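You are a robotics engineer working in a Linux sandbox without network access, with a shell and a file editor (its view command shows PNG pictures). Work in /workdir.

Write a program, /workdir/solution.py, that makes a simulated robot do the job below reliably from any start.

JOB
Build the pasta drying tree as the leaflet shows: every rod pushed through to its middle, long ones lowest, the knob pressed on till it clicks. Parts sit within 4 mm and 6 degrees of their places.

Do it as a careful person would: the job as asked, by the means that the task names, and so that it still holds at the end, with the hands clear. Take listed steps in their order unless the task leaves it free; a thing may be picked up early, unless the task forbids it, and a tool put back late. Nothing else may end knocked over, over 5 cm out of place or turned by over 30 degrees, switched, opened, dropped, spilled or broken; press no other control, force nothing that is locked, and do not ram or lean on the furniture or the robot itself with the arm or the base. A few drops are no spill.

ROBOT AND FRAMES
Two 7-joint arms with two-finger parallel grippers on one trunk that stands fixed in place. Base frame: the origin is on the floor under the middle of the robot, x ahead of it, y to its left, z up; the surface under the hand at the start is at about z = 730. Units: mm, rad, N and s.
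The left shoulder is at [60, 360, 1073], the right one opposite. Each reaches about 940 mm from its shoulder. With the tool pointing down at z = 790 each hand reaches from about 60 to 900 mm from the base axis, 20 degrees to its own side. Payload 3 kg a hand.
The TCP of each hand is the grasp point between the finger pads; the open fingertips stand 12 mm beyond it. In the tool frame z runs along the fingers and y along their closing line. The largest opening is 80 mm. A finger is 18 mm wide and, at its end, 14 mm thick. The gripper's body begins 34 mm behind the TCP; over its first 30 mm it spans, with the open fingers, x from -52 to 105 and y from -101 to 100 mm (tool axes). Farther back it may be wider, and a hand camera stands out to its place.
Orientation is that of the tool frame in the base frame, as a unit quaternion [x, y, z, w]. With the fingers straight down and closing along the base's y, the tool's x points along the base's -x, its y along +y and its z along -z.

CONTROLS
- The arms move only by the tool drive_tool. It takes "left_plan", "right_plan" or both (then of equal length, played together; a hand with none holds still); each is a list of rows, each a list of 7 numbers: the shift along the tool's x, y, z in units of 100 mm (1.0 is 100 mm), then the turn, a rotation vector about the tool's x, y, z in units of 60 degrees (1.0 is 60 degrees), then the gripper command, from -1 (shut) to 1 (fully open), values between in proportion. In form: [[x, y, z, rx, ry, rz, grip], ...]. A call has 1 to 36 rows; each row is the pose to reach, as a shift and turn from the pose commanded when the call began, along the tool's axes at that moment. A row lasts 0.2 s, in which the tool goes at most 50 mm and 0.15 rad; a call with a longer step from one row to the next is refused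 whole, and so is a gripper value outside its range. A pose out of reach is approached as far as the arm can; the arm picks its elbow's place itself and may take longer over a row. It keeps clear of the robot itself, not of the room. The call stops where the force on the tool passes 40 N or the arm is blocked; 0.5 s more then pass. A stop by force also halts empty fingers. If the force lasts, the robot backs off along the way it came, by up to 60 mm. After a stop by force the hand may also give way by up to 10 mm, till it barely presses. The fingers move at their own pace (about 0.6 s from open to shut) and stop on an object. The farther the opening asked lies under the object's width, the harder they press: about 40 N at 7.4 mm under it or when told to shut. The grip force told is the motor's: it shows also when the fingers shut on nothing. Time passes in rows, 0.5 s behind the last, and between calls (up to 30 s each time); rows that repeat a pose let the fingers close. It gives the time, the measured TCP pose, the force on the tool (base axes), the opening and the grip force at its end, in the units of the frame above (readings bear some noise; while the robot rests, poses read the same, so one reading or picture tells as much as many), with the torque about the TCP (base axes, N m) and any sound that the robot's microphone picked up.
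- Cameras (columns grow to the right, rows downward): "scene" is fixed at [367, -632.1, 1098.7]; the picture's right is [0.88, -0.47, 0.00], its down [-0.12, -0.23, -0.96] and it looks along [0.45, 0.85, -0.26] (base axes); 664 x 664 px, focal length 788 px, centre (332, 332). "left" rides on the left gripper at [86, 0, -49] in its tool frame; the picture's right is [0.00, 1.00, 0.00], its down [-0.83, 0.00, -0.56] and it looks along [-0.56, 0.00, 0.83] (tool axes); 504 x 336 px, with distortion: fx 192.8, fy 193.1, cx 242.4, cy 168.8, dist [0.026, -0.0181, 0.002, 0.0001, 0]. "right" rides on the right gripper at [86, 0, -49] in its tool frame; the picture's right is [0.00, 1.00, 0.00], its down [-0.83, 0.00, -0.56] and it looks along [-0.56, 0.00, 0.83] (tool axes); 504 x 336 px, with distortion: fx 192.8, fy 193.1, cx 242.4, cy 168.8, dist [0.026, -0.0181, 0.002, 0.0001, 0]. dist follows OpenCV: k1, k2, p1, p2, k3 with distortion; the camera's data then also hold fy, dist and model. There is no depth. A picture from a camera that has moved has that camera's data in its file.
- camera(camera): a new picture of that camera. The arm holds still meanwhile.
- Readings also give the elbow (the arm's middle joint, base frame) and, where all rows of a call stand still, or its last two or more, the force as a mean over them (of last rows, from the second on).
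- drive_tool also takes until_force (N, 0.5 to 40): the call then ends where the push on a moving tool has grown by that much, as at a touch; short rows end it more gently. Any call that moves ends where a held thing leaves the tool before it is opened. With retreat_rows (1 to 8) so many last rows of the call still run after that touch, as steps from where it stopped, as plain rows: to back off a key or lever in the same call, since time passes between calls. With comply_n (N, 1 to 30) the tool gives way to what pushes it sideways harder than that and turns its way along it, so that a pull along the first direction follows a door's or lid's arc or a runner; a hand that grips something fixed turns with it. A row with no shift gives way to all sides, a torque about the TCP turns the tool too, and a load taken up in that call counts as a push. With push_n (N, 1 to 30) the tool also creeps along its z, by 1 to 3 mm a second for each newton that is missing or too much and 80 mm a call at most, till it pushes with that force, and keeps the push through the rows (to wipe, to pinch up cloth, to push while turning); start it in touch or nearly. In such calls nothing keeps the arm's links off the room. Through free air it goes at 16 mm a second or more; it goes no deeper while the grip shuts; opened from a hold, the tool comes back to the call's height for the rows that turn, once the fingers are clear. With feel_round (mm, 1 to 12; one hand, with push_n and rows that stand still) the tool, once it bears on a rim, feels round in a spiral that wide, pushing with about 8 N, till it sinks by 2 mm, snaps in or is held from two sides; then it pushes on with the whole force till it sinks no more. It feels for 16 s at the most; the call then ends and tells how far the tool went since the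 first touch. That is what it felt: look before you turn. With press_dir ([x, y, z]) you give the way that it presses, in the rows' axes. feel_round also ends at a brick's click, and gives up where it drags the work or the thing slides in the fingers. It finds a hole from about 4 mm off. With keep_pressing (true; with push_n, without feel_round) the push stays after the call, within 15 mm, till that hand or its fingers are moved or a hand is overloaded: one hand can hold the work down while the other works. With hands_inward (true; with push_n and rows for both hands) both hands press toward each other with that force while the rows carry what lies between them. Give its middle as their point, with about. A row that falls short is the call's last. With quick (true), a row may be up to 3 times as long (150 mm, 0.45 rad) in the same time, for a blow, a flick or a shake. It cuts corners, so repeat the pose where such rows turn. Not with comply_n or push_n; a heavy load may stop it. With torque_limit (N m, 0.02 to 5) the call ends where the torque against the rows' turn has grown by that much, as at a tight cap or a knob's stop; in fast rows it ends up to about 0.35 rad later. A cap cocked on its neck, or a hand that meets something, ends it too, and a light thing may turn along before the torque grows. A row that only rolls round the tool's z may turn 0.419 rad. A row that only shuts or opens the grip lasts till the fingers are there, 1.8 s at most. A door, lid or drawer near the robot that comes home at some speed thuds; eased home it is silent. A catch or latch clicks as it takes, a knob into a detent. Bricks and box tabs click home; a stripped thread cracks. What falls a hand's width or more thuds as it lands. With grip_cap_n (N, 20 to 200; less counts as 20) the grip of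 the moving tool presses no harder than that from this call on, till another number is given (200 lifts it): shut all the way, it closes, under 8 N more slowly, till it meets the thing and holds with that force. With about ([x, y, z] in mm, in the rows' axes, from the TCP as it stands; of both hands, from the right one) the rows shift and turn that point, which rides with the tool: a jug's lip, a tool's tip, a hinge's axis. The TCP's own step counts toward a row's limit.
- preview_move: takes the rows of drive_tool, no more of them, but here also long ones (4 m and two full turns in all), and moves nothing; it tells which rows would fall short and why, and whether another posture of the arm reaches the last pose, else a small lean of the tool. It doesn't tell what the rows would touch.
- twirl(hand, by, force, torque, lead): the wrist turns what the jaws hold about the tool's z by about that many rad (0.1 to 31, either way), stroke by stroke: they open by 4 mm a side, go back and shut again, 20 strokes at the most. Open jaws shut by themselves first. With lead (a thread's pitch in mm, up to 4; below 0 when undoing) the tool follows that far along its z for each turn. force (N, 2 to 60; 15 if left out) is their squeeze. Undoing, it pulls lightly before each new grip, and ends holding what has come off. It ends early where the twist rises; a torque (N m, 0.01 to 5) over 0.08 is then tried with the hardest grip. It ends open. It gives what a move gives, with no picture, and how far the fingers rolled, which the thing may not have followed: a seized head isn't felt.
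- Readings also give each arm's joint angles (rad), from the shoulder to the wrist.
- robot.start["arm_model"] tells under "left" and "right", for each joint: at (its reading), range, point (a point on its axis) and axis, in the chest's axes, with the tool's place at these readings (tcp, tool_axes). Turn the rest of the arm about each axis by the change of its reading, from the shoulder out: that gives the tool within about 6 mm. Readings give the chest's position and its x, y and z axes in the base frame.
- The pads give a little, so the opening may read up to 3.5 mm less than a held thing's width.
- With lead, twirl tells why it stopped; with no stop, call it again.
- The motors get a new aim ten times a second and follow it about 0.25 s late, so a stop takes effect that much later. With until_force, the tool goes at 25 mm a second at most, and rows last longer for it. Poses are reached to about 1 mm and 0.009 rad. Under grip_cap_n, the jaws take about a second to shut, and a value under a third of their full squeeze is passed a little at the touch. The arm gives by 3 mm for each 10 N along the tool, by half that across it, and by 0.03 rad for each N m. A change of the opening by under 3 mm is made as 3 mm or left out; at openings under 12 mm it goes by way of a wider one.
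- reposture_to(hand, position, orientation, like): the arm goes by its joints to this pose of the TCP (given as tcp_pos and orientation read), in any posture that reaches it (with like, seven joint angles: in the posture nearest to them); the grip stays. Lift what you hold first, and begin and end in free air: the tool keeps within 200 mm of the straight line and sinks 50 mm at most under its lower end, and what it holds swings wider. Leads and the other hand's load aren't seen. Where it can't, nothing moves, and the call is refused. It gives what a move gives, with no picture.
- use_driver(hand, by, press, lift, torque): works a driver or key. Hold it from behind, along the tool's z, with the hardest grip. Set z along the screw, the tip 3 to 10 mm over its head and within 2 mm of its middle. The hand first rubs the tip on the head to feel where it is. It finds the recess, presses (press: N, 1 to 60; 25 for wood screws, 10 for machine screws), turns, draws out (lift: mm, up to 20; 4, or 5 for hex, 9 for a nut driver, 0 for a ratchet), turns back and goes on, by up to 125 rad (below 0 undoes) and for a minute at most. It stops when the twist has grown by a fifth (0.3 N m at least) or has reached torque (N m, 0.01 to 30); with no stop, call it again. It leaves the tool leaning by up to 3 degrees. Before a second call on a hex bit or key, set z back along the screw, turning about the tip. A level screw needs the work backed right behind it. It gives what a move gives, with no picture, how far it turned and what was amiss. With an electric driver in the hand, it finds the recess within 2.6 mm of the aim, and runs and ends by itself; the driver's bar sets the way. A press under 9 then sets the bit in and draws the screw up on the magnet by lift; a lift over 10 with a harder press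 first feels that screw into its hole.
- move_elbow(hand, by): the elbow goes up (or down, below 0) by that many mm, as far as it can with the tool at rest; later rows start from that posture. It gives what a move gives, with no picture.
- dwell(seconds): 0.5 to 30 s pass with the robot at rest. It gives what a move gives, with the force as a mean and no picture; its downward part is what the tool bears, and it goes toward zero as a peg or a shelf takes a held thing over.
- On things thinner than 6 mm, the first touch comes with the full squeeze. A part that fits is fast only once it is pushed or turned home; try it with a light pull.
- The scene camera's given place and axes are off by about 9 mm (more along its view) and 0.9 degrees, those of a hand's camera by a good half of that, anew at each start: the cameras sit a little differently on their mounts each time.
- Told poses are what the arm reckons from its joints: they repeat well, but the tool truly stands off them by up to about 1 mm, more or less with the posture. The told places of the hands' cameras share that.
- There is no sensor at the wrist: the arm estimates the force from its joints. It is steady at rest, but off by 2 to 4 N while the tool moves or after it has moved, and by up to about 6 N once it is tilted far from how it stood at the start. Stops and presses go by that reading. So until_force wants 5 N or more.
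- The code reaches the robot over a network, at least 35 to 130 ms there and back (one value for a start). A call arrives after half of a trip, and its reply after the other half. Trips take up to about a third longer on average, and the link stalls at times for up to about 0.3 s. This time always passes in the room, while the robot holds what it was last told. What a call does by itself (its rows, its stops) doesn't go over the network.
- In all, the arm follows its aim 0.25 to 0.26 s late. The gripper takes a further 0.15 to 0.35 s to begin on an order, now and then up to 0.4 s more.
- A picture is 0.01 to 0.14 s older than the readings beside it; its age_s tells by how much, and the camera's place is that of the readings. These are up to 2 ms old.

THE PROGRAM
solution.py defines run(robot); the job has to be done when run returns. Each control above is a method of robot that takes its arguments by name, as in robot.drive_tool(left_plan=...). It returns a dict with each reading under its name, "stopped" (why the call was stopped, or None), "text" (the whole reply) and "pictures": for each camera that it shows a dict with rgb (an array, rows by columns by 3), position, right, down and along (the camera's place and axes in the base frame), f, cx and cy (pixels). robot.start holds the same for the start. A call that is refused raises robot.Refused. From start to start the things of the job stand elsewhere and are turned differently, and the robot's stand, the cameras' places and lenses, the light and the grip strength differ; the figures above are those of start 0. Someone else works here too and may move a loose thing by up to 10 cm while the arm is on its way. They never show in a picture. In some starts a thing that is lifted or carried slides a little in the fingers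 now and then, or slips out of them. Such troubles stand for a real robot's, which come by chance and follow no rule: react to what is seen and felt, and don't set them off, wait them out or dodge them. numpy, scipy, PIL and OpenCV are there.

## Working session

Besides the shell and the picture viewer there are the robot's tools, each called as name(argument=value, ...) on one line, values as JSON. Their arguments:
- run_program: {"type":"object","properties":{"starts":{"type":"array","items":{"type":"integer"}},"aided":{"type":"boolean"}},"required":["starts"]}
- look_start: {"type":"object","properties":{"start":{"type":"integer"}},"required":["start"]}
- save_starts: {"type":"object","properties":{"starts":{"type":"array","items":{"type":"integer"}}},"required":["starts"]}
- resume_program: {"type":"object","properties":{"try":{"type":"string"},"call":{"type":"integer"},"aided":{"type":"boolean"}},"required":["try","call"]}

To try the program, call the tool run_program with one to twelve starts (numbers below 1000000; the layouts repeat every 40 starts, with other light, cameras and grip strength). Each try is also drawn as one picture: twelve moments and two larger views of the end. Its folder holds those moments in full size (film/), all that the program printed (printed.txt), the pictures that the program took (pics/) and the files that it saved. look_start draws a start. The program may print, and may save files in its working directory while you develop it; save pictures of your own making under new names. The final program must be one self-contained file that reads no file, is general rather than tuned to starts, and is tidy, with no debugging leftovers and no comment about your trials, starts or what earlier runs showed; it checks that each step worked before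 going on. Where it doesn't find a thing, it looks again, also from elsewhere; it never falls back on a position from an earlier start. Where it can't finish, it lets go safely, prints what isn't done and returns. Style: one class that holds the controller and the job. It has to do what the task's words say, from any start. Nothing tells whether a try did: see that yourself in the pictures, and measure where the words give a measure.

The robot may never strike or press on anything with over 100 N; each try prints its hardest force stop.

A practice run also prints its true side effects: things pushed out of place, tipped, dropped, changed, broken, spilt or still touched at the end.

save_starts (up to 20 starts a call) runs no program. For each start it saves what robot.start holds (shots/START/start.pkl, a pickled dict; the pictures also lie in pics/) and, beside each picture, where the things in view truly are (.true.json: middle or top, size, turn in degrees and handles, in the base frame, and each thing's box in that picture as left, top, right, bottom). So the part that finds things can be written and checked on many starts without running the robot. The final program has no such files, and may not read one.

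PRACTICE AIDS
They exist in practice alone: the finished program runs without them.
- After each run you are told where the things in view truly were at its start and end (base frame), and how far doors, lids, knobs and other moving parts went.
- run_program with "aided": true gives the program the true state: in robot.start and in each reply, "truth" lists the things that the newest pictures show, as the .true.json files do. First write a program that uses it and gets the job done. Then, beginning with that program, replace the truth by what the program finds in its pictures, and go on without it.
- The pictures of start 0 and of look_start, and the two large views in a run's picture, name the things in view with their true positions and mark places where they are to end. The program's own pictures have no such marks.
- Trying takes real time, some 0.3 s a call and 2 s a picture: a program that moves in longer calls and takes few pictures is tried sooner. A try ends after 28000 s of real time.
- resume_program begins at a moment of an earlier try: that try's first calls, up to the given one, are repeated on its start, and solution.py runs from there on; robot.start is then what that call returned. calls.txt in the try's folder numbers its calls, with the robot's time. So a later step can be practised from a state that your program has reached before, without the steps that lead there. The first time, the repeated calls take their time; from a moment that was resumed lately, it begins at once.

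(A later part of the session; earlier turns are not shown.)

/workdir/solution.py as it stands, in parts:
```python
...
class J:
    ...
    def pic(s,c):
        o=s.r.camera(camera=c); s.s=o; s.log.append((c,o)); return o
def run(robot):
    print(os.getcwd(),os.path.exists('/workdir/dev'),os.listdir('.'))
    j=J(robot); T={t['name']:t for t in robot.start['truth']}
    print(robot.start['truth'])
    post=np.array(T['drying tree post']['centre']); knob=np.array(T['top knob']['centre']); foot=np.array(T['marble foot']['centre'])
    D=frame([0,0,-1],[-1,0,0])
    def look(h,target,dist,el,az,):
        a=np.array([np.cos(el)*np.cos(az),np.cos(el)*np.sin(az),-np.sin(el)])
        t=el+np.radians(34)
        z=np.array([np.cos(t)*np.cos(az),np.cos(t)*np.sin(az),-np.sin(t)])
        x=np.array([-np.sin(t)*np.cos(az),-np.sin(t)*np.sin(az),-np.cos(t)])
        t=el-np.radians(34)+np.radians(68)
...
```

run_program(starts=[36], aided=true)

```text
start 36: the program crashed; ended at 3 s after 3 calls; force stops 0; side effects: none; picture: runs/004_start36/film.png
truly, at the start (base frame, mm): marble foot middle [727.0, 211.0, 757.0], turned -86.0 degrees; drying tree post middle [718.0, 567.0, 758.0], turned 83.0 degrees; long drying rod middle [748.0, -64.0, 759.0], turned 4.0 degrees; long drying rod middle [739.0, 56.0, 759.0], turned 4.0 degrees; medium drying rod middle [754.0, -143.0, 759.0], turned 4.0 degrees; medium drying rod middle [745.0, -24.0, 759.0], turned 4.0 degrees; short drying rod middle [742.0, 16.0, 759.0], turned 4.0 degrees; short drying rod middle [751.0, -103.0, 759.0], turned 4.0 degrees; top knob middle [618.0, 176.0, 757.0], turned -154.0 degrees; black work board middle [728.0, 201.0, 746.0], turned -86.0 degrees
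truly, at the end (base frame, mm): marble foot middle [727.0, 211.0, 757.0], turned -86.0 degrees; drying tree post middle [718.0, 567.0, 758.0], turned 83.0 degrees; long drying rod middle [748.0, -64.0, 759.0], turned 4.0 degrees; long drying rod middle [739.0, 56.0, 759.0], turned 4.0 degrees; medium drying rod middle [754.0, -143.0, 759.0], turned 4.0 degrees; medium drying rod middle [745.0, -24.0, 759.0], turned 4.0 degrees; short drying rod middle [742.0, 16.0, 759.0], turned 4.0 degrees; short drying rod middle [751.0, -103.0, 759.0], turned 4.0 degrees; top knob middle [618.0, 176.0, 757.0], turned -154.0 degrees; black work board middle [728.0, 201.0, 746.0], turned -86.0 degrees
 [140.0, 140.0, 30.0], 'yaw': -86.0, 'tilt': 0, 'foot_top_z': [742.0, 772.0]}, {'name': 'drying tree post', 'centre': [718.0, 567.0, 758.0], 'size': [32.0, 32.0, 246.0], 'yaw': 83.0, 'tilt': 90, 'foot_top_z': [742.0, 774.0]}, {'name': 'long drying rod', 'centre': [748.0, -64.0, 759.0], 'size': [260.0, 10.0, 10.0], 'yaw': 4.0, 'tilt': 0, 'foot_top_z': [754.0, 764.0]}, {'name': 'long drying rod', 'centre': [739.0, 56.0, 759.0], 'size': [260.0, 10.0, 10.0], 'yaw': 4.0, 'tilt': 0, 'foot_top_z': [754.0, 764.0]}, {'name': 'medium drying rod', 'centre': [754.0, -143.0, 759.0], 'size': [220.0, 10.0, 10.0], 'yaw': 4.0, 'tilt': 0, 'foot_top_z': [754.0, 764.0]}, {'name': 'medium drying rod', 'centre': [745.0, -24.0, 759.0], 'size': [220.0, 10.0, 10.0], 'yaw': 4.0, 'tilt': 0, 'foot_top_z': [754.0, 764.0]}, {'name': 'short drying rod', 'centre': [742.0, 16.0, 759.0], 'size': [180.0, 10.0, 10.0], 'yaw': 4.0, 'tilt': 0, 'foot_top_z': [754.0, 764.0]}, {'name': 'short drying rod', 'centre': [751.0, -103.0, 759.0], 'size': [180.0, 10.0, 10.0], 'yaw': 4.0, 'tilt': 0, 'foot_top_z': [754.0, 764.0]}, {'name':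 'top knob', 'centre': [618.0, 176.0, 757.0], 'size': [31.0, 31.0, 41.0], 'yaw': -154.0, 'tilt': 95, 'foot_top_z': [740.0, 775.0]}, {'name': 'black work board', 'centre': [728.0, 201.0, 746.0], 'size': [740.0, 300.0, 32.0], 'yaw': -86.0, 'tilt': 0, 'foot_top_z': [730.0, 762.0]}]
move left [678. 567. 878.] err [ 0.  -0.4  1.1] [-0.002  0.    -0.002] None [] [-0.211, 0.55, -0.122, 1.813, 0.094, 0.784, -0.384]
move left [678. 567. 878.] err [-0.4  0.5 -1.2] [ 0.    -0.002  0.   ] None [] [-0.211, 0.552, -0.124, 1.815, 0.093, 0.778, -0.382]
taken
dict_keys(['stopped', 'text', 'taken', 'truth', 'pictures'])
Traceback (most recent call last):
  File "solution.py", line 40, in run
    at('left',post+[-60,0,50],-20,0)
    ~~^^^^^^^^^^^^^^^^^^^^^^^^^^^^^^
  File "solution.py", line 37, in at
    j.move(h,p,R); j.move(h,p,R); j.pic(h)
    ~~~~~~^^^^^^^
  File "solution.py", line 10, in move
    p0,R0=s.pose(h); R=R0 if R is None else R
          ~~~~~~^^^
  File "solution.py", line 8, in pose
    def pose(s,h): return np.array(s.s[h+'_tcp_pos']),Rot.from_quat(s.s[h+'_orientation']).as_matrix()
                                   ~~~^^^^^^^^^^^^^^
KeyError: 'left_tcp_pos'
```

```bash
cd /workdir; sed -i "s/o=s.r.camera(camera=c); s.s=o; s.log.append((c,o)); return o/o=s.r.camera(camera=c); s.log.append((c,o,s.s)); return o/; s/    print(robot.start\['truth'\])//" solution.py; ls runs/004_start36; head -c 300 runs/004_start36/printed.txt
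```

```text
calls.txt
film
film.png
pics
printed.txt
solution.py
/workdir/runs/004_start36 True ['.link', 'solution.py', 'printed.txt', 'pics']
[{'name': 'marble foot', 'centre': [727.0, 211.0, 757.0], 'size': [140.0, 140.0, 30.0], 'yaw': -86.0, 'tilt': 0, 'foot_top_z': [742.0, 772.0]}, {'name': 'drying tree post', 'centre': [718.0, 567.0, 758.0], 'size': [32.0, 
```

run_program(starts=[36], aided=true)

```text
start 36: the program ran to its end; ended at 51 s after 46 calls; force stops 0; side effects: none; picture: runs/005_start36/film.png
truly, at the start (base frame, mm): marble foot middle [727.0, 211.0, 757.0], turned -86.0 degrees; drying tree post middle [718.0, 567.0, 758.0], turned 83.0 degrees; long drying rod middle [748.0, -64.0, 759.0], turned 4.0 degrees; long drying rod middle [739.0, 56.0, 759.0], turned 4.0 degrees; medium drying rod middle [754.0, -143.0, 759.0], turned 4.0 degrees; medium drying rod middle [745.0, -24.0, 759.0], turned 4.0 degrees; short drying rod middle [742.0, 16.0, 759.0], turned 4.0 degrees; short drying rod middle [751.0, -103.0, 759.0], turned 4.0 degrees; top knob middle [618.0, 176.0, 757.0], turned -154.0 degrees; black work board middle [728.0, 201.0, 746.0], turned -86.0 degrees
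truly, at the end (base frame, mm): marble foot middle [727.0, 211.0, 757.0], turned -86.0 degrees; drying tree post middle [718.0, 567.0, 758.0], turned 83.0 degrees; long drying rod middle [748.0, -64.0, 759.0], turned 4.0 degrees; long drying rod middle [739.0, 56.0, 759.0], turned 4.0 degrees; medium drying rod middle [754.0, -143.0, 759.0], turned 4.0 degrees; medium drying rod middle [745.0, -24.0, 759.0], turned 4.0 degrees; short drying rod middle [742.0, 16.0, 759.0], turned 4.0 degrees; short drying rod middle [751.0, -103.0, 759.0], turned 4.0 degrees; top knob middle [618.0, 176.0, 757.0], turned -154.0 degrees; black work board middle [728.0, 201.0, 746.0], turned -86.0 degrees; drying tree leaflet middle [1081.0, 177.0, 863.0], turned -91.0 degrees
838, 0.339]
move left [618. 176. 957.] err [ 0.2 -0.8  0.8] [0.004 0.002 0.004] None [] [0.23, 0.253, 0.094, 2.046, -0.035, 0.846, 0.346]
move left [618. 176. 802.] err [ 0.1 -0.1 -0.2] [-0.006  0.004 -0.006] None [] [0.241, 0.552, 0.075, 2.065, -0.066, 0.531, 0.354]
move left [618. 176. 802.] err [-0.2 -0.2 -0.1] [-0.004 -0.006  0.002] None [] [0.248, 0.55, 0.068, 2.07, -0.07, 0.518, 0.368]
move left [618. 176. 802.] err [-0.1 -0.3  0.2] [ 0.003   0.0052 -0.0045] None [] [0.042, 0.571, 0.267, 2.054, -0.279, 0.555, -0.543]
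move left [618. 176. 802.] err [-0.4  0.9 -0.1] [ 0.0052 -0.003   0.0089] None [] [0.047, 0.567, 0.26, 2.063, -0.283, 0.541, -0.527]
move left [618. 176. 802.] err [ 0.1 -1.2 -0.1] [-0.0052 -0.003  -0.0044] None [] [-0.157, 0.616, 0.464, 2.047, -0.482, 0.579, -1.459]
move left [618. 176. 802.] err [ 0.1  0.6 -0.3] [ 0.0005  0.0072 -0.0027] None [] [-0.159, 0.618, 0.464, 2.04, -0.478, 0.597, -1.461]
move left [727. 211. 817.] err [0.4 0.6 0.5] [ 0.    -0.002  0.008] None [] [0.175, 0.74, 0.049, 1.656, -0.051, 0.744, 0.258]
move left [727. 211. 817.] err [ 0.  -0.9  0.4] [ 0.    -0.004 -0.002] None [] [0.175, 0.742, 0.052, 1.656, -0.054, 0.744, 0.25]
move left [697. 211. 807.] err [-0.9  0.   0.1] [ 0.003  -0.0007 -0.0048] None [] [0.143, 0.932, 0.091, 1.286, 0.012, 1.354, 0.202]
move left [697. 211. 807.] err [ 0.8  0.9 -0.4] [ 0.003   0.0012 -0.0048] None [] [0.141, 0.937, 0.089, 1.276, 0.012, 1.36, 0.202]
move left [ 697.  311. 1007.] err [-0.1  0.7 -1.4] [-0.008  0.004  0.006] None [] [0.033, 0.333, 0.045, 1.791, -0.007, 1.019, 0.086]
move left [ 697.  311. 1007.] err [ 0.2 -0.2  1.1] [ 0.002 -0.004 -0.004] None [] [0.038, 0.328, 0.044, 1.794, -0.019, 1.016, 0.087]
move right [697. -44. 907.] err [-0.4  0.1 -0.4] [-0.002  0.004  0.   ] None [] [0.363, 0.682, 0.124, 1.506, -0.096, 0.963, 0.513]
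move right [697. -44. 907.] err [0.2 0.3 0. ] [0. 0. 0.] None [] [0.361, 0.679, 0.124, 1.508, -0.094, 0.96, 0.513]
move right [697. -44. 807.] err [ 0.6 -0.3  1.4] [ 0.0045 -0.0052  0.0034] None [] [0.333, 0.998, 0.154, 1.178, -0.023, 1.204, 0.44]
move right [697. -44. 807.] err [ 0.3 -0.4 -0.9] [ 0.0029  0.003  -0.0085] None [] [0.333, 1.005, 0.154, 1.169, -0.017, 1.213, 0.447]
move right [807. -44. 927.] err [-0.3  1.2 -0.5] [-0.003  -0.0018  0.0052] None [] [1.082, 1.087, -0.953, 1.611, -0.408, -0.187, 1.314]
move right [807. -44. 927.] err [-0.1  0.9  0.5] [-0.003  -0.0018  0.0052] None [] [1.082, 1.084, -0.953, 1.613, -0.408, -0.187, 1.312]
```

```bash
cd /workdir; ls runs/005_start36/pics | head -8; cat > dev/mont.py <<'E'
import sys,glob,os
from PIL import Image, ImageDraw
def mont(files,out,cols=4,w=504):
    ims=[Image.open(f).convert('RGB') for f in files]
    h=max(int(i.height*w/i.width) for i in ims if i.width!=i.height) if any(i.width!=i.height for i in ims) else w
    rows=(len(ims)+cols-1)//cols
    W=Image.new('RGB',(cols*w,rows*h))
    for k,(i,f) in enumerate(zip(ims,files)):
        s=min(w/i.width,h/i.height)
        i=i.resize((int(i.width*s),int(i.height*s)),Image.BICUBIC)
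        ImageDraw.Draw(i).text((3,3),os.path.basename(f),fill=(255,255,0))
        W.paste(i,((k%cols)*w,(k//cols)*h))
    W.save(out)
if __name__=='__main__':
    mont(sys.argv[4:],sys.argv[1],int(sys.argv[2]),int(sys.argv[3]))
E
python3 dev/mont.py dev/v/a.png 4 504 $(ls runs/005_start36/pics/*.png | grep -v 000_)
```

```text
000_left.json
000_left.png
000_right.json
000_right.png
000_scene.json
000_scene.png
003_left.json
003_left.png
```

View /workdir/dev/v/a.png

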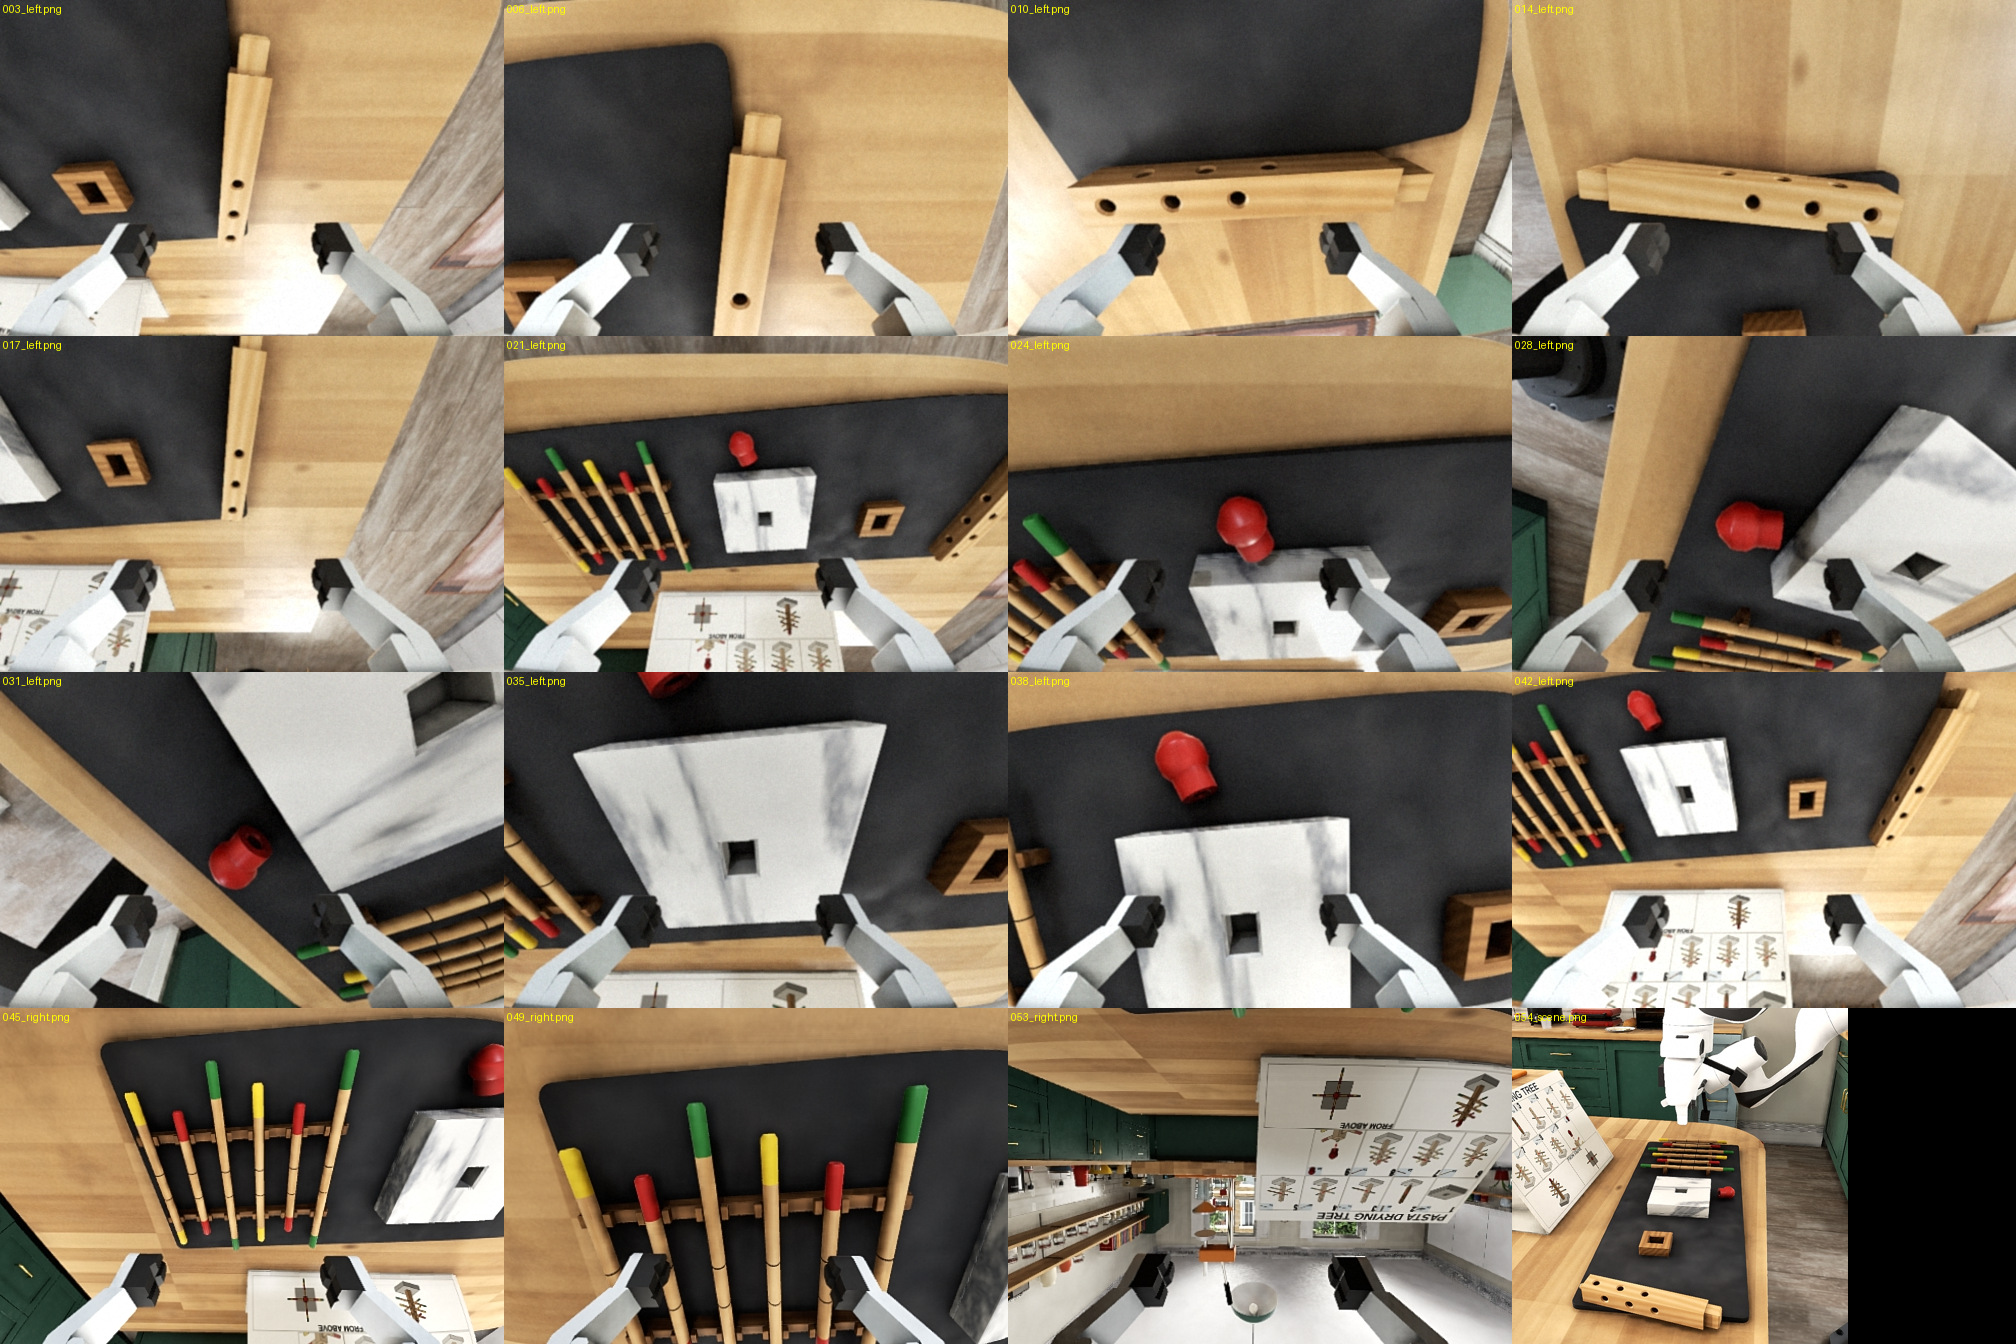

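```bash
cd /workdir; cat > dev/geo.py <<'E'
import numpy as np, cv2, pickle
def proj(c,P):
    P=np.asarray(P,float)
    R=np.c_[c['right'],c['down'],c['along']]
    q=(P-c['position'])@R
    x=q[...,0]/q[...,2]; y=q[...,1]/q[...,2]
    if 'dist' in c:
        k1,k2,p1,p2,k3=c['dist']; r2=x*x+y*y; g=1+k1*r2+k2*r2*r2
        x,y=x*g+2*p1*x*y+p2*(r2+2*x*x), y*g+p1*(r2+2*y*y)+2*p2*x*y
    return np.stack([c['f']*x+c['cx'],c.get('fy',c['f'])*y+c['cy']],-1)
def ortho(c,o,u,v,U,V,s=8,grid=10):
    a=np.arange(U[0]*s,U[1]*s)/s; b=np.arange(V[0]*s,V[1]*s)/s
    P=np.array(o)+a[None,:,None]*np.array(u)+b[:,None,None]*np.array(v)
    m=proj(c,P).astype(np.float32)
    im=cv2.remap(np.ascontiguousarray(c['rgb']),m[...,0],m[...,1],cv2.INTER_CUBIC)
    if grid:
        for i in range(int(np.ceil(U[0]/grid))*grid,U[1],grid):
            cv2.line(im,(int((i-U[0])*s),0),(int((i-U[0])*s),10),(0,255,255),1); cv2.putText(im,str(i),(int((i-U[0])*s)+2,20),0,.35,(0,255,255))
        for i in range(int(np.ceil(V[0]/grid))*grid,V[1],grid):
            cv2.line(im,(0,int((i-V[0])*s)),(10,int((i-V[0])*s)),(0,255,255),1); cv2.putText(im,str(i),(12,int((i-V[0])*s)+4),0,.35,(0,255,255))
    return im
def save(n,im): cv2.imwrite('/workdir/dev/v/'+n+'.png',im[...,::-1])
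E
cd dev; python3 - <<'E'
from geo import *
L=pickle.load(open('../runs/005_start36/log.pkl','rb'))
P=[o['pictures'][c] for c,o,s in L]
a=np.radians(83-90); u=np.array([np.cos(a),np.sin(a),0]); v=np.array([-u[1],u[0],0])
ims=[ortho(P[k],[718,567,774],u,v,(-135,135),(-25,25),7) for k in (1,2,3)]
ims.append(ortho(P[-1],[718,567,774],u,v,(-135,135),(-25,25),7))
ims.append(ortho(P[-1],np.array([718,567,758])+16*v,u,[0,0,-1],(-135,135),(-25,25),7))
save('a',np.vstack(ims))
a=np.radians(4); u=np.array([np.cos(a),np.sin(a),0]); v=np.array([-u[1],u[0],0])
ims=[ortho(P[k],[727,211,772],u,v,(-25,25),(-25,25),10,5) for k in (8,9,10,15)]
r2=[cv2.resize(np.ascontiguousarray(P[k]['rgb'][y:y+100,x:x+100]),(500,500),interpolation=cv2.INTER_CUBIC) for k,x,y in ((6,190,140),(7,190,140),(8,185,135),(10,130,45))]
save('b',np.vstack([np.hstack(ims),np.hstack(r2)]))
E
```

```text
(no output)
```

View /workdir/dev/v/a.png

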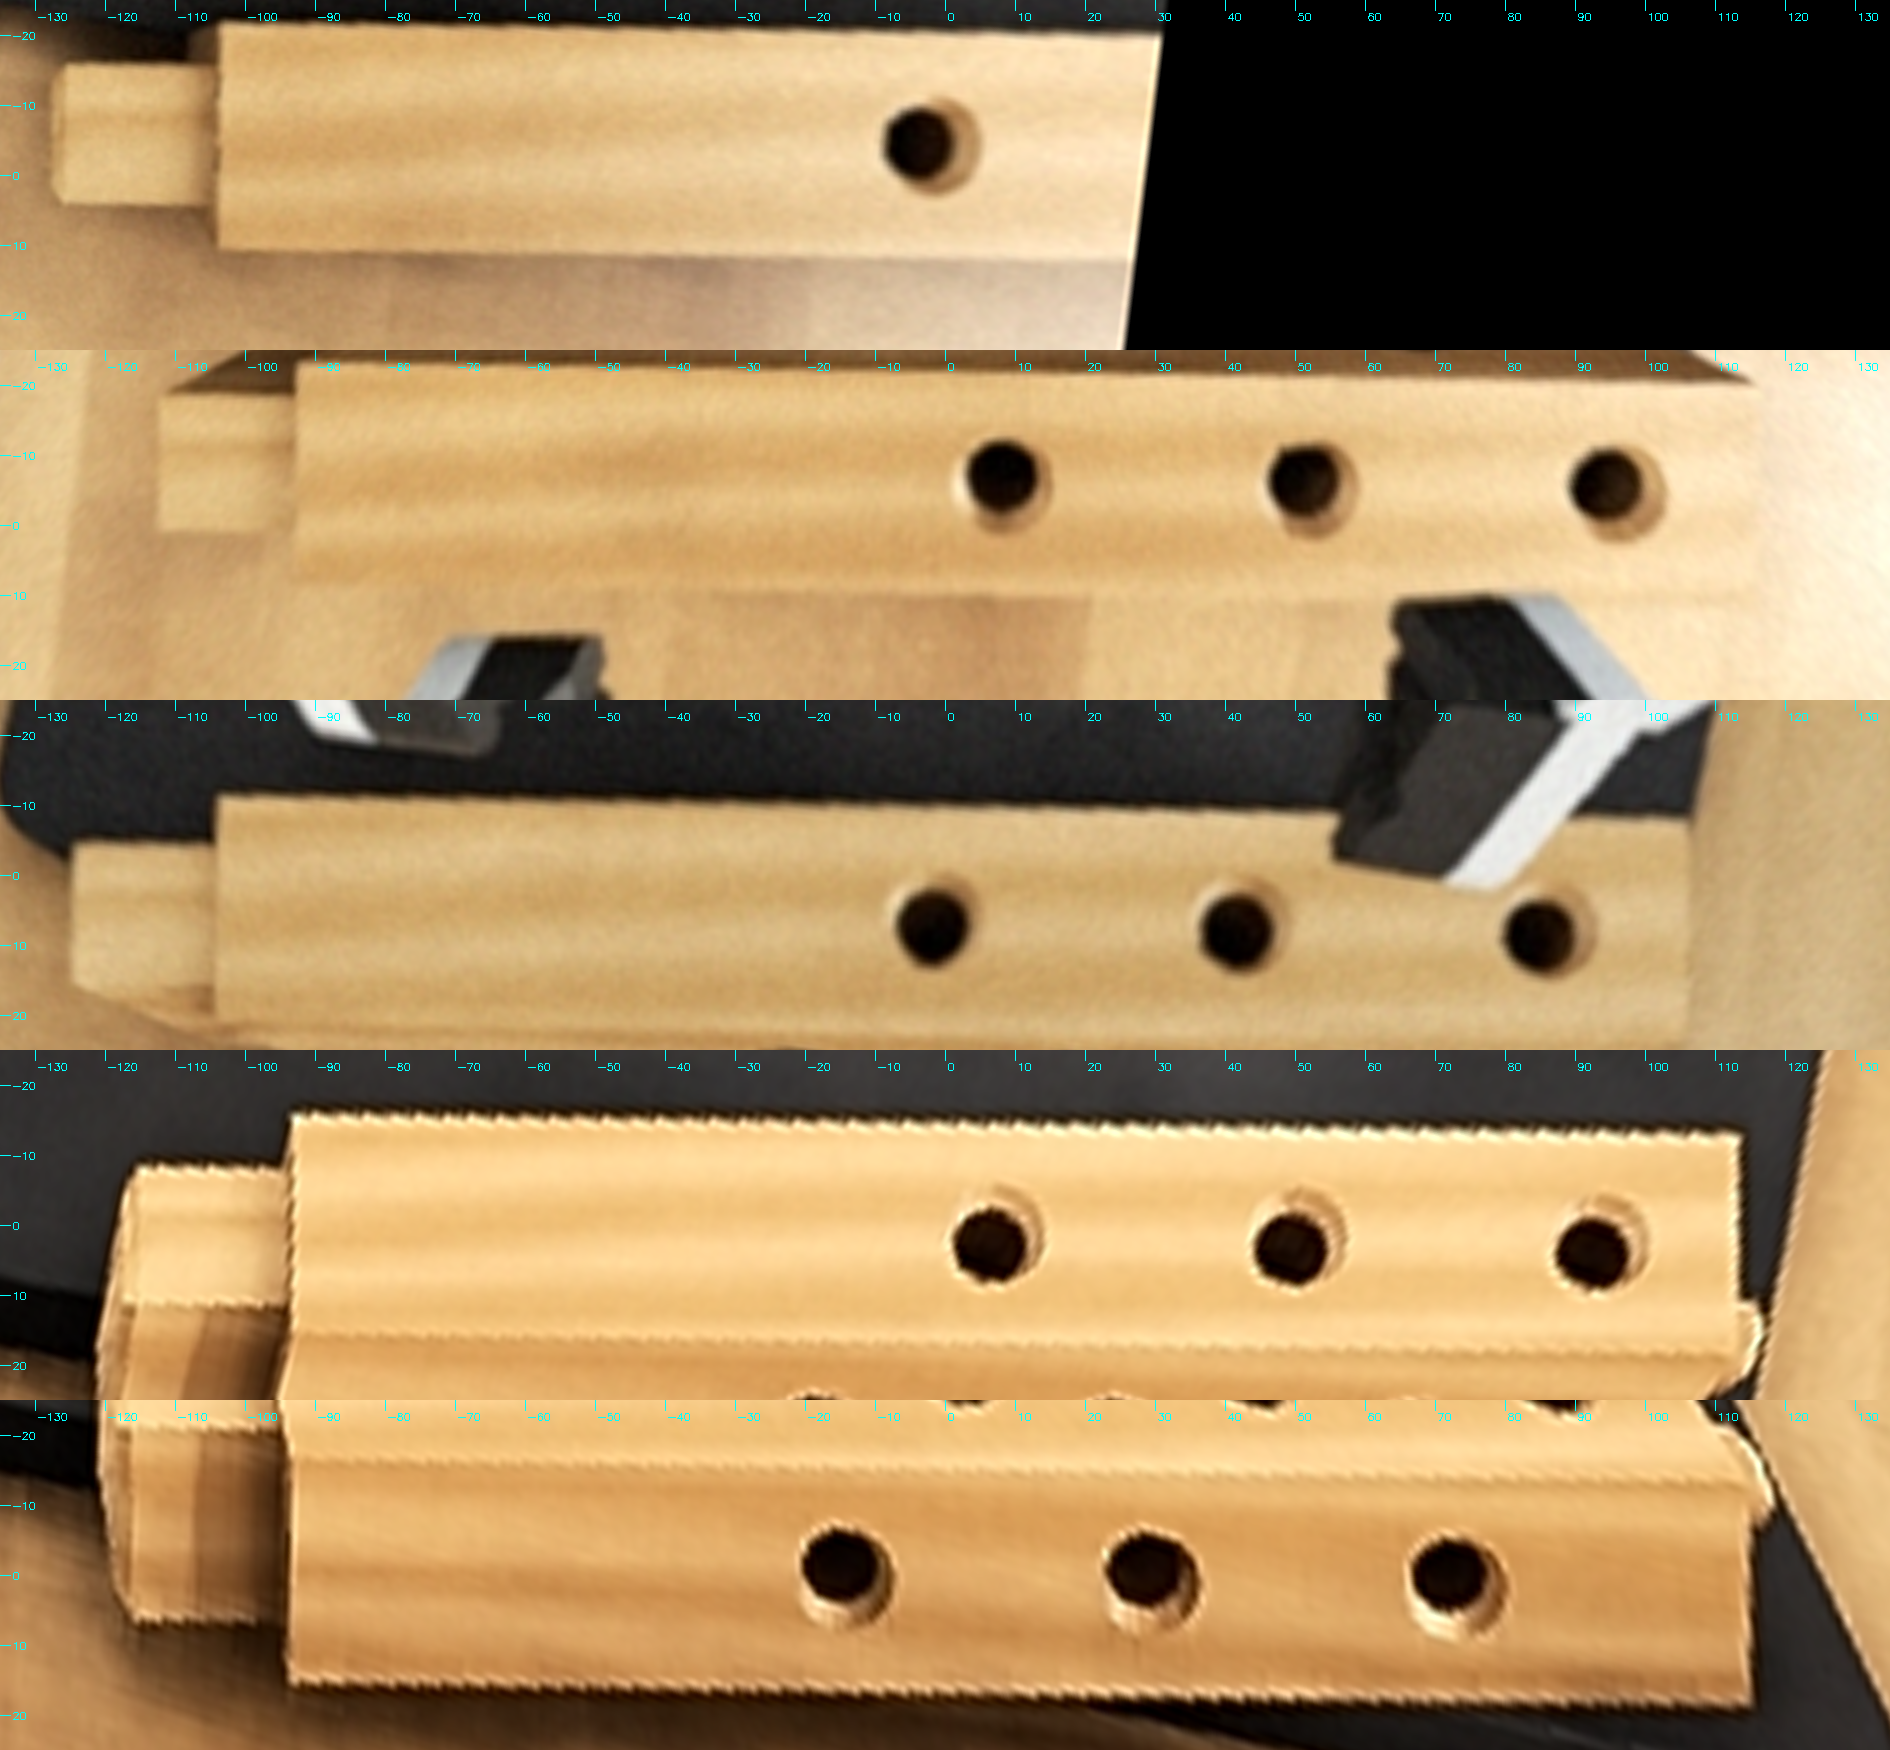

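View /workdir/dev/v/b.png

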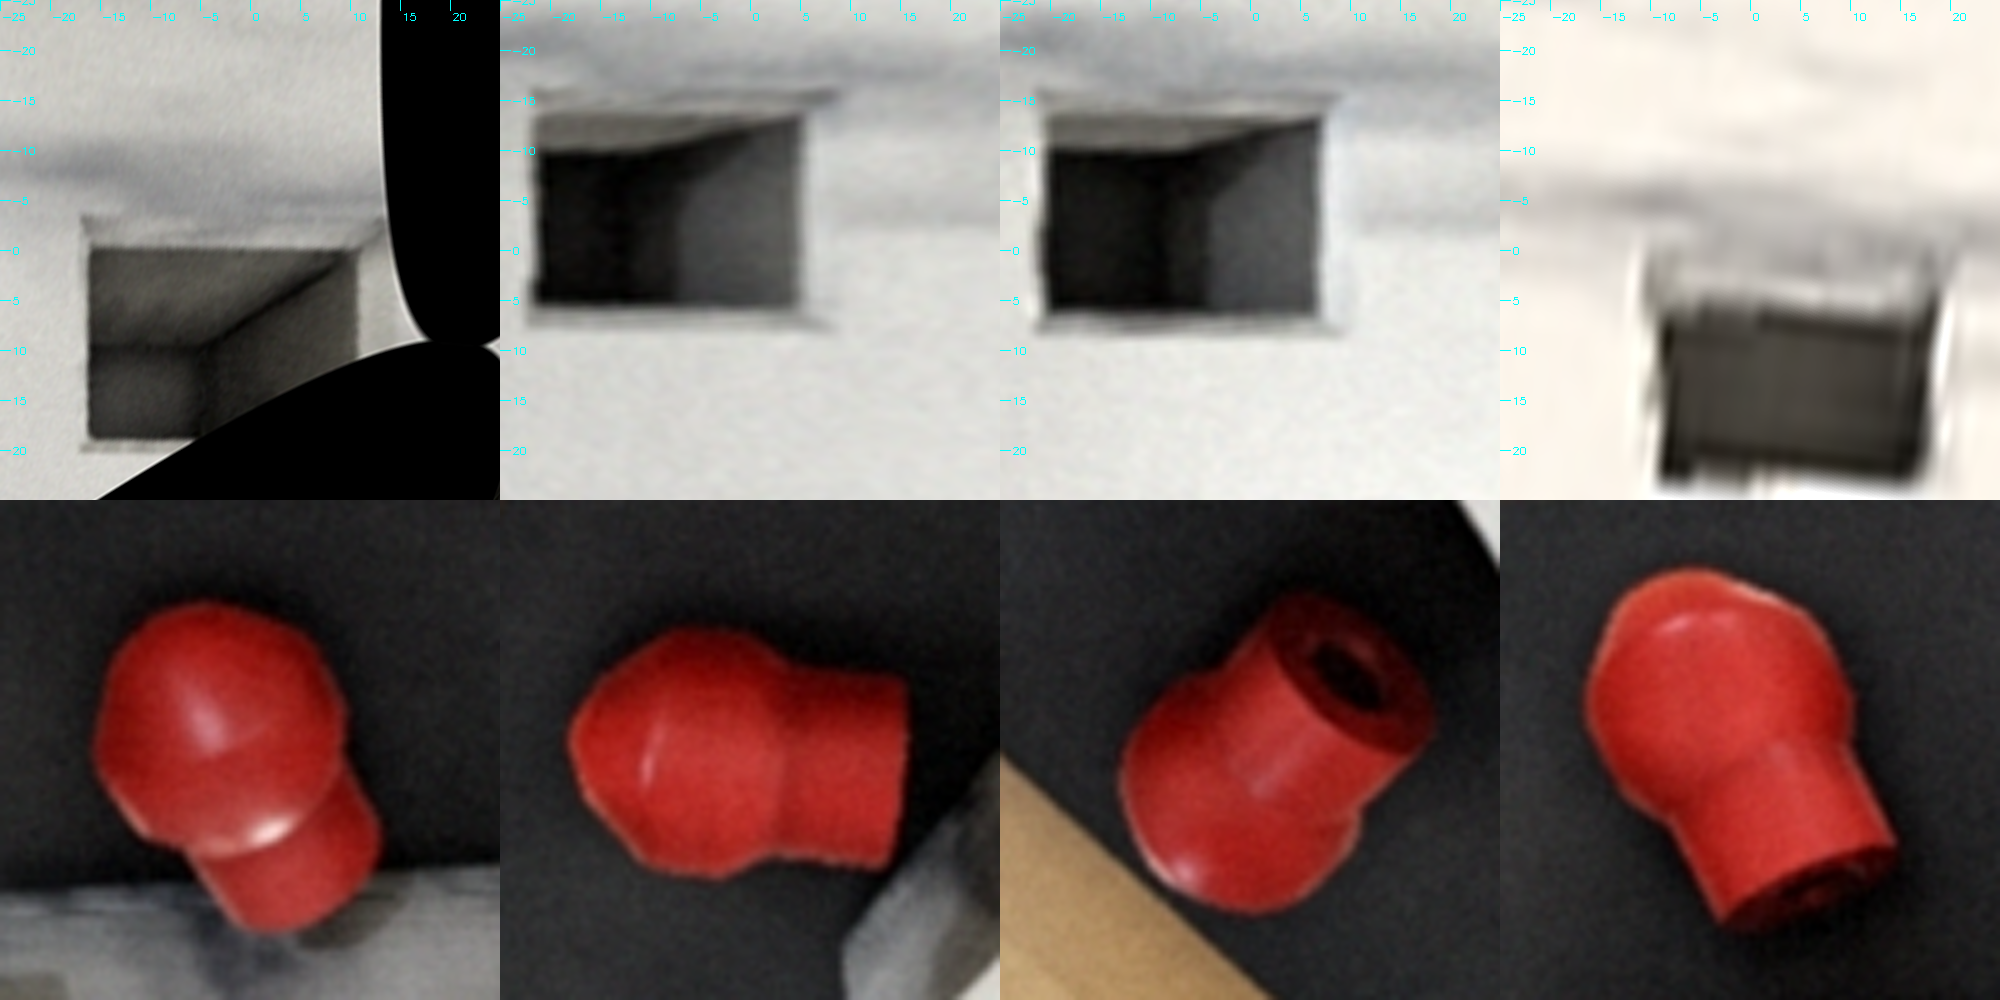

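```bash
cd /workdir
cat > dev/kin.py <<'E'
import numpy as np
from scipy.spatial.transform import Rotation as Rot
def poe(model,q):
    R=np.eye(3); t=np.zeros(3); pts=[];axs=[]
    for a,p,w,qq in zip(model['at'],model['point'],model['axis'],q):
        p=np.array(p);w=np.array(w)/np.linalg.norm(w)
        pts.append(R@p+t); axs.append(R@w)
        r=Rot.from_rotvec(w*(qq-a)).as_matrix()
        t=t+R@(p-r@p); R=R@r
    return R@np.array(model['tcp'])+t, R@np.array(model['tool_axes']).T, np.array(pts), np.array(axs)
if __name__=='__main__':
    import pickle
    np.set_printoptions(precision=2,suppress=True)
    for s in (0,1):
      m=pickle.load(open(f'/workdir/shots/{s}/start.pkl','rb'))['arm_model']
      for h in m:
        for x in poe(m[h],np.zeros(7)): print(h,x.tolist().__repr__() if 0 else np.round(x,2).tolist())
    L=pickle.load(open('/workdir/runs/005_start36/log.pkl','rb'))
    m=pickle.load(open(f'/workdir/shots/36/start.pkl','rb'))['arm_model']
    for c,o,s in L[:-1]:
        p,R,pts,_=poe(m[c],s[c+'_joint angles'])
        print(p+[0,0,1073]-s[c+'_tcp_pos'],Rot.from_matrix(R@Rot.from_quat(s[c+'_orientation']).as_matrix().T).as_rotvec()*1000, s[c+'_joint angles'],s[c+'_elbow'],s[c+'_wrist_force'])
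        pic=o['pictures'][c]; Rc=np.c_[pic['right'],pic['down'],pic['along']]; Rt=Rot.from_quat(s[c+'_orientation']).as_matrix()
        print('    ',Rt.T@(pic['position']-s[c+'_tcp_pos']),np.round((Rt.T@Rc).ravel(),4).tolist())
E
python3 dev/kin.py
```

```text
left [-28.1, 360.0, 906.98]
left [[1.0, -0.0, -0.0], [0.0, 1.0, 0.0], [0.0, -0.0, 1.0]]
left [[60.0, 360.0, 0.0], [60.0, 360.0, 0.0], [60.0, 360.03, 315.99], [142.5, 359.98, 315.96], [59.91, 360.08, 699.95], [59.91, 360.08, 699.95], [-28.07, 360.03, 806.98]]
left [[0.0, 0.0, -1.0], [0.0, 1.0, 0.0], [-0.0, -0.0, -1.0], [0.0, 1.0, -0.0], [-0.0, -0.0, -1.0], [0.0, 1.0, -0.0], [0.0, -0.0, -1.0]]
right [-27.98, -360.07, 906.89]
right [[1.0, 0.0, -0.0], [-0.0, 1.0, -0.0], [0.0, 0.0, 1.0]]
right [[60.0, -360.0, 0.0], [60.0, -360.0, 0.0], [60.05, -360.05, 316.02], [142.53, -360.02, 315.95], [60.0, -360.01, 699.94], [60.0, -360.01, 699.94], [-27.95, -360.06, 806.89]]
right [[0.0, 0.0, 1.0], [0.0, 1.0, 0.0], [0.0, 0.0, 1.0], [-0.0, 1.0, 0.0], [-0.0, -0.0, 1.0], [-0.0, 1.0, 0.0], [-0.0, -0.0, 1.0]]
left [-28.07, 359.93, 907.06]
left [[1.0, -0.0, -0.0], [0.0, 1.0, -0.0], [0.0, 0.0, 1.0]]
left [[60.0, 360.0, 0.0], [60.0, 360.0, 0.0], [60.0, 360.05, 316.0], [142.46, 360.05, 316.06], [59.92, 359.95, 700.11], [59.92, 359.95, 700.11], [-28.14, 359.99, 807.06]]
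left [[0.0, 0.0, -1.0], [0.0, 1.0, 0.0], [0.0, -0.0, -1.0], [-0.0, 1.0, 0.0], [0.0, 0.0, -1.0], [-0.0, 1.0, 0.0], [0.0, 0.0, -1.0]]
right [-28.09, -360.02, 906.96]
right [[1.0, 0.0, -0.0], [-0.0, 1.0, 0.0], [0.0, -0.0, 1.0]]
right [[60.0, -360.0, 0.0], [60.0, -360.0, 0.0], [59.98, -360.01, 315.95], [142.52, -360.03, 316.04], [60.01, -359.97, 699.99], [60.01, -359.97, 699.99], [-28.06, -359.96, 806.96]]
right [[0.0, 0.0, 1.0], [-0.0, 1.0, 0.0], [-0.0, -0.0, 1.0], [0.0, 1.0, -0.0], [-0.0, 0.0, 1.0], [0.0, 1.0, -0.0], [-0.0, 0.0, 1.0]]
[0.15 0.24 0.37] [ 0.34 -0.11  0.8 ] [-0.211, 0.552, -0.124, 1.815, 0.093, 0.778, -0.382] [287.8, 419.0, 1299.0] [1.1, -0.4, 0.8]
     [ 85.9    0.4  -48.87] [0.0007, -0.8278, -0.5609, 1.0, 0.0001, 0.001, -0.0007, -0.5609, 0.8278]
[ 0.52 -1.    0.37] [-1.43 -1.33 -2.84] [-0.176, 0.799, -0.157, 1.541, 0.009, 1.143, -0.309] [337.1, 422.9, 1235.0] [0.2, -1.3, -0.4]
     [ 85.81   0.73 -48.94] [-0.0006, -0.8273, -0.562, 1.0, -0.0005, -0.0005, 0.0, -0.5619, 0.8273]
[-0.13  0.8   0.31] [2.37 0.64 1.46] [-0.119, 0.82, -0.271, 1.522, 0.44, 0.946, 0.798] [341.1, 416.0, 1230.0] [-0.3, 0.0, 1.2]
     [ 85.35  -0.44 -48.94] [0.0009, -0.8263, -0.5631, 1.0, 0.0002, 0.0012, -0.0009, -0.5632, 0.8263]
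[-0.62  0.66 -0.92] [0.38 2.35 1.56] [-0.232, 0.723, -0.026, 1.684, -0.508, 0.712, -1.433] [323.1, 423.8, 1256.1] [1.4, -1.5, -0.5]
     [ 86.5    0.41 -48.61] [0.0008, -0.8269, -0.5623, 1.0, 0.0018, -0.0012, 0.002, -0.5623, 0.8269]
[-0.23 -0.18 -0.17] [-0.58 -0.44 -1.78] [-0.225, 0.539, -0.096, 1.602, 0.063, 1.0, -0.337] [285.2, 420.2, 1301.9] [0.9, 0.0, 1.0]
     [ 85.8    0.42 -49.04] [-0.0011, -0.8273, -0.5619, 1.0, -0.0011, -0.0004, -0.0003, -0.5619, 0.8273]
[-0.08 -0.15 -0.18] [-0.8  -0.89 -2.4 ] [0.23, 0.253, 0.094, 2.046, -0.035, 0.846, 0.346] [213.1, 316.0, 1357.8] [0.4, -0.7, -0.3]
     [ 85.5    0.64 -48.53] [-0.0009, -0.8267, -0.5626, 1.0, -0.0003, -0.0013, 0.0008, -0.5626, 0.8267]
[-0.   -0.3  -0.39] [ 1.43  0.89 -0.76] [0.248, 0.55, 0.068, 2.07, -0.07, 0.518, 0.368] [286.8, 297.1, 1299.9] [1.0, -0.9, 1.0]
     [ 85.41   0.38 -48.81] [0.0007, -0.8276, -0.5613, 1.0, 0.0002, 0.001, -0.0007, -0.5614, 0.8276]
[ 0.3  -0.03  0.4 ] [-0.61 -2.04 -0.35] [0.047, 0.567, 0.26, 2.063, -0.283, 0.541, -0.527] [295.9, 328.1, 1297.0] [0.0, -1.6, 0.4]
     [ 86.11   0.53 -48.64] [0.0007, -0.8264, -0.5631, 1.0, 0.0007, 0.0002, 0.0002, -0.5631, 0.8264]
[0.24 0.21 0.21] [0.55 0.27 0.91] [-0.159, 0.618, 0.464, 2.04, -0.478, 0.597, -1.461] [306.0, 362.0, 1288.2] [0.1, -1.5, 0.7]
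     [ 86.6    0.51 -48.98] [0.0006, -0.827, -0.5622, 1.0, 0.0015, -0.001, 0.0016, -0.5622, 0.827]
[-0.35  0.36 -0.48] [ 1.18  2.76 -1.18] [0.175, 0.742, 0.052, 1.656, -0.054, 0.744, 0.25] [329.1, 308.1, 1249.9] [-0.2, -1.1, 0.1]
     [ 85.51   0.63 -49.14] [-0.0, -0.8279, -0.5609, 1.0, -0.0002, 0.0004, -0.0004, -0.5609, 0.8279]
[0.12 1.11 0.4 ] [ 0.71 -0.33  1.45] [0.141, 0.937, 0.089, 1.276, 0.012, 1.36, 0.202] [358.8, 310.0, 1193.9] [0.0, -1.4, -1.0]
     [ 85.74   0.47 -48.98] [0.0011, -0.8273, -0.5618, 1.0, 0.0012, 0.0003, 0.0004, -0.5618, 0.8273]
[-0.09 -0.17  0.15] [-0.35 -0.07  1.27] [0.038, 0.328, 0.044, 1.794, -0.019, 1.016, 0.087] [239.8, 350.1, 1344.9] [0.2, -0.3, 0.5]
     [ 85.41   0.66 -48.84] [0.0021, -0.8276, -0.5614, 1.0, 0.0015, 0.0016, -0.0005, -0.5614, 0.8275]
[ 0.39 -0.49  0.72] [ 0.75  0.03 -1.35] [0.361, 0.679, 0.124, 1.508, -0.094, 0.96, 0.513] [302.0, -257.8, 1266.9] [-0.2, 0.7, -0.6]
     [ 87.1   0.  -49.5] [0.0002, -0.8274, -0.5616, 1.0, 0.0002, 0.0001, 0.0, -0.5616, 0.8274]
[-0.25  0.76  0.29] [-0.44  0.15  0.69] [0.333, 1.005, 0.154, 1.169, -0.017, 1.213, 0.447] [349.1, -247.2, 1173.0] [-0.7, 1.1, 0.5]
     [ 87.36   0.4  -48.94] [0.0011, -0.8272, -0.5619, 1.0, 0.0021, -0.0012, 0.0022, -0.5619, 0.8272]
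[-0.35 -0.26 -0.05] [ 0.96  0.7  -0.06] [1.082, 1.084, -0.953, 1.613, -0.408, -0.187, 1.312] [260.9, -125.1, 1179.1] [-0.3, 0.4, -0.7]
     [ 86.26  -0.2  -50.3 ] [-0.0003, -0.8278, -0.5611, 1.0, -0.0005, 0.0003, -0.0007, -0.5611, 0.8278]
```

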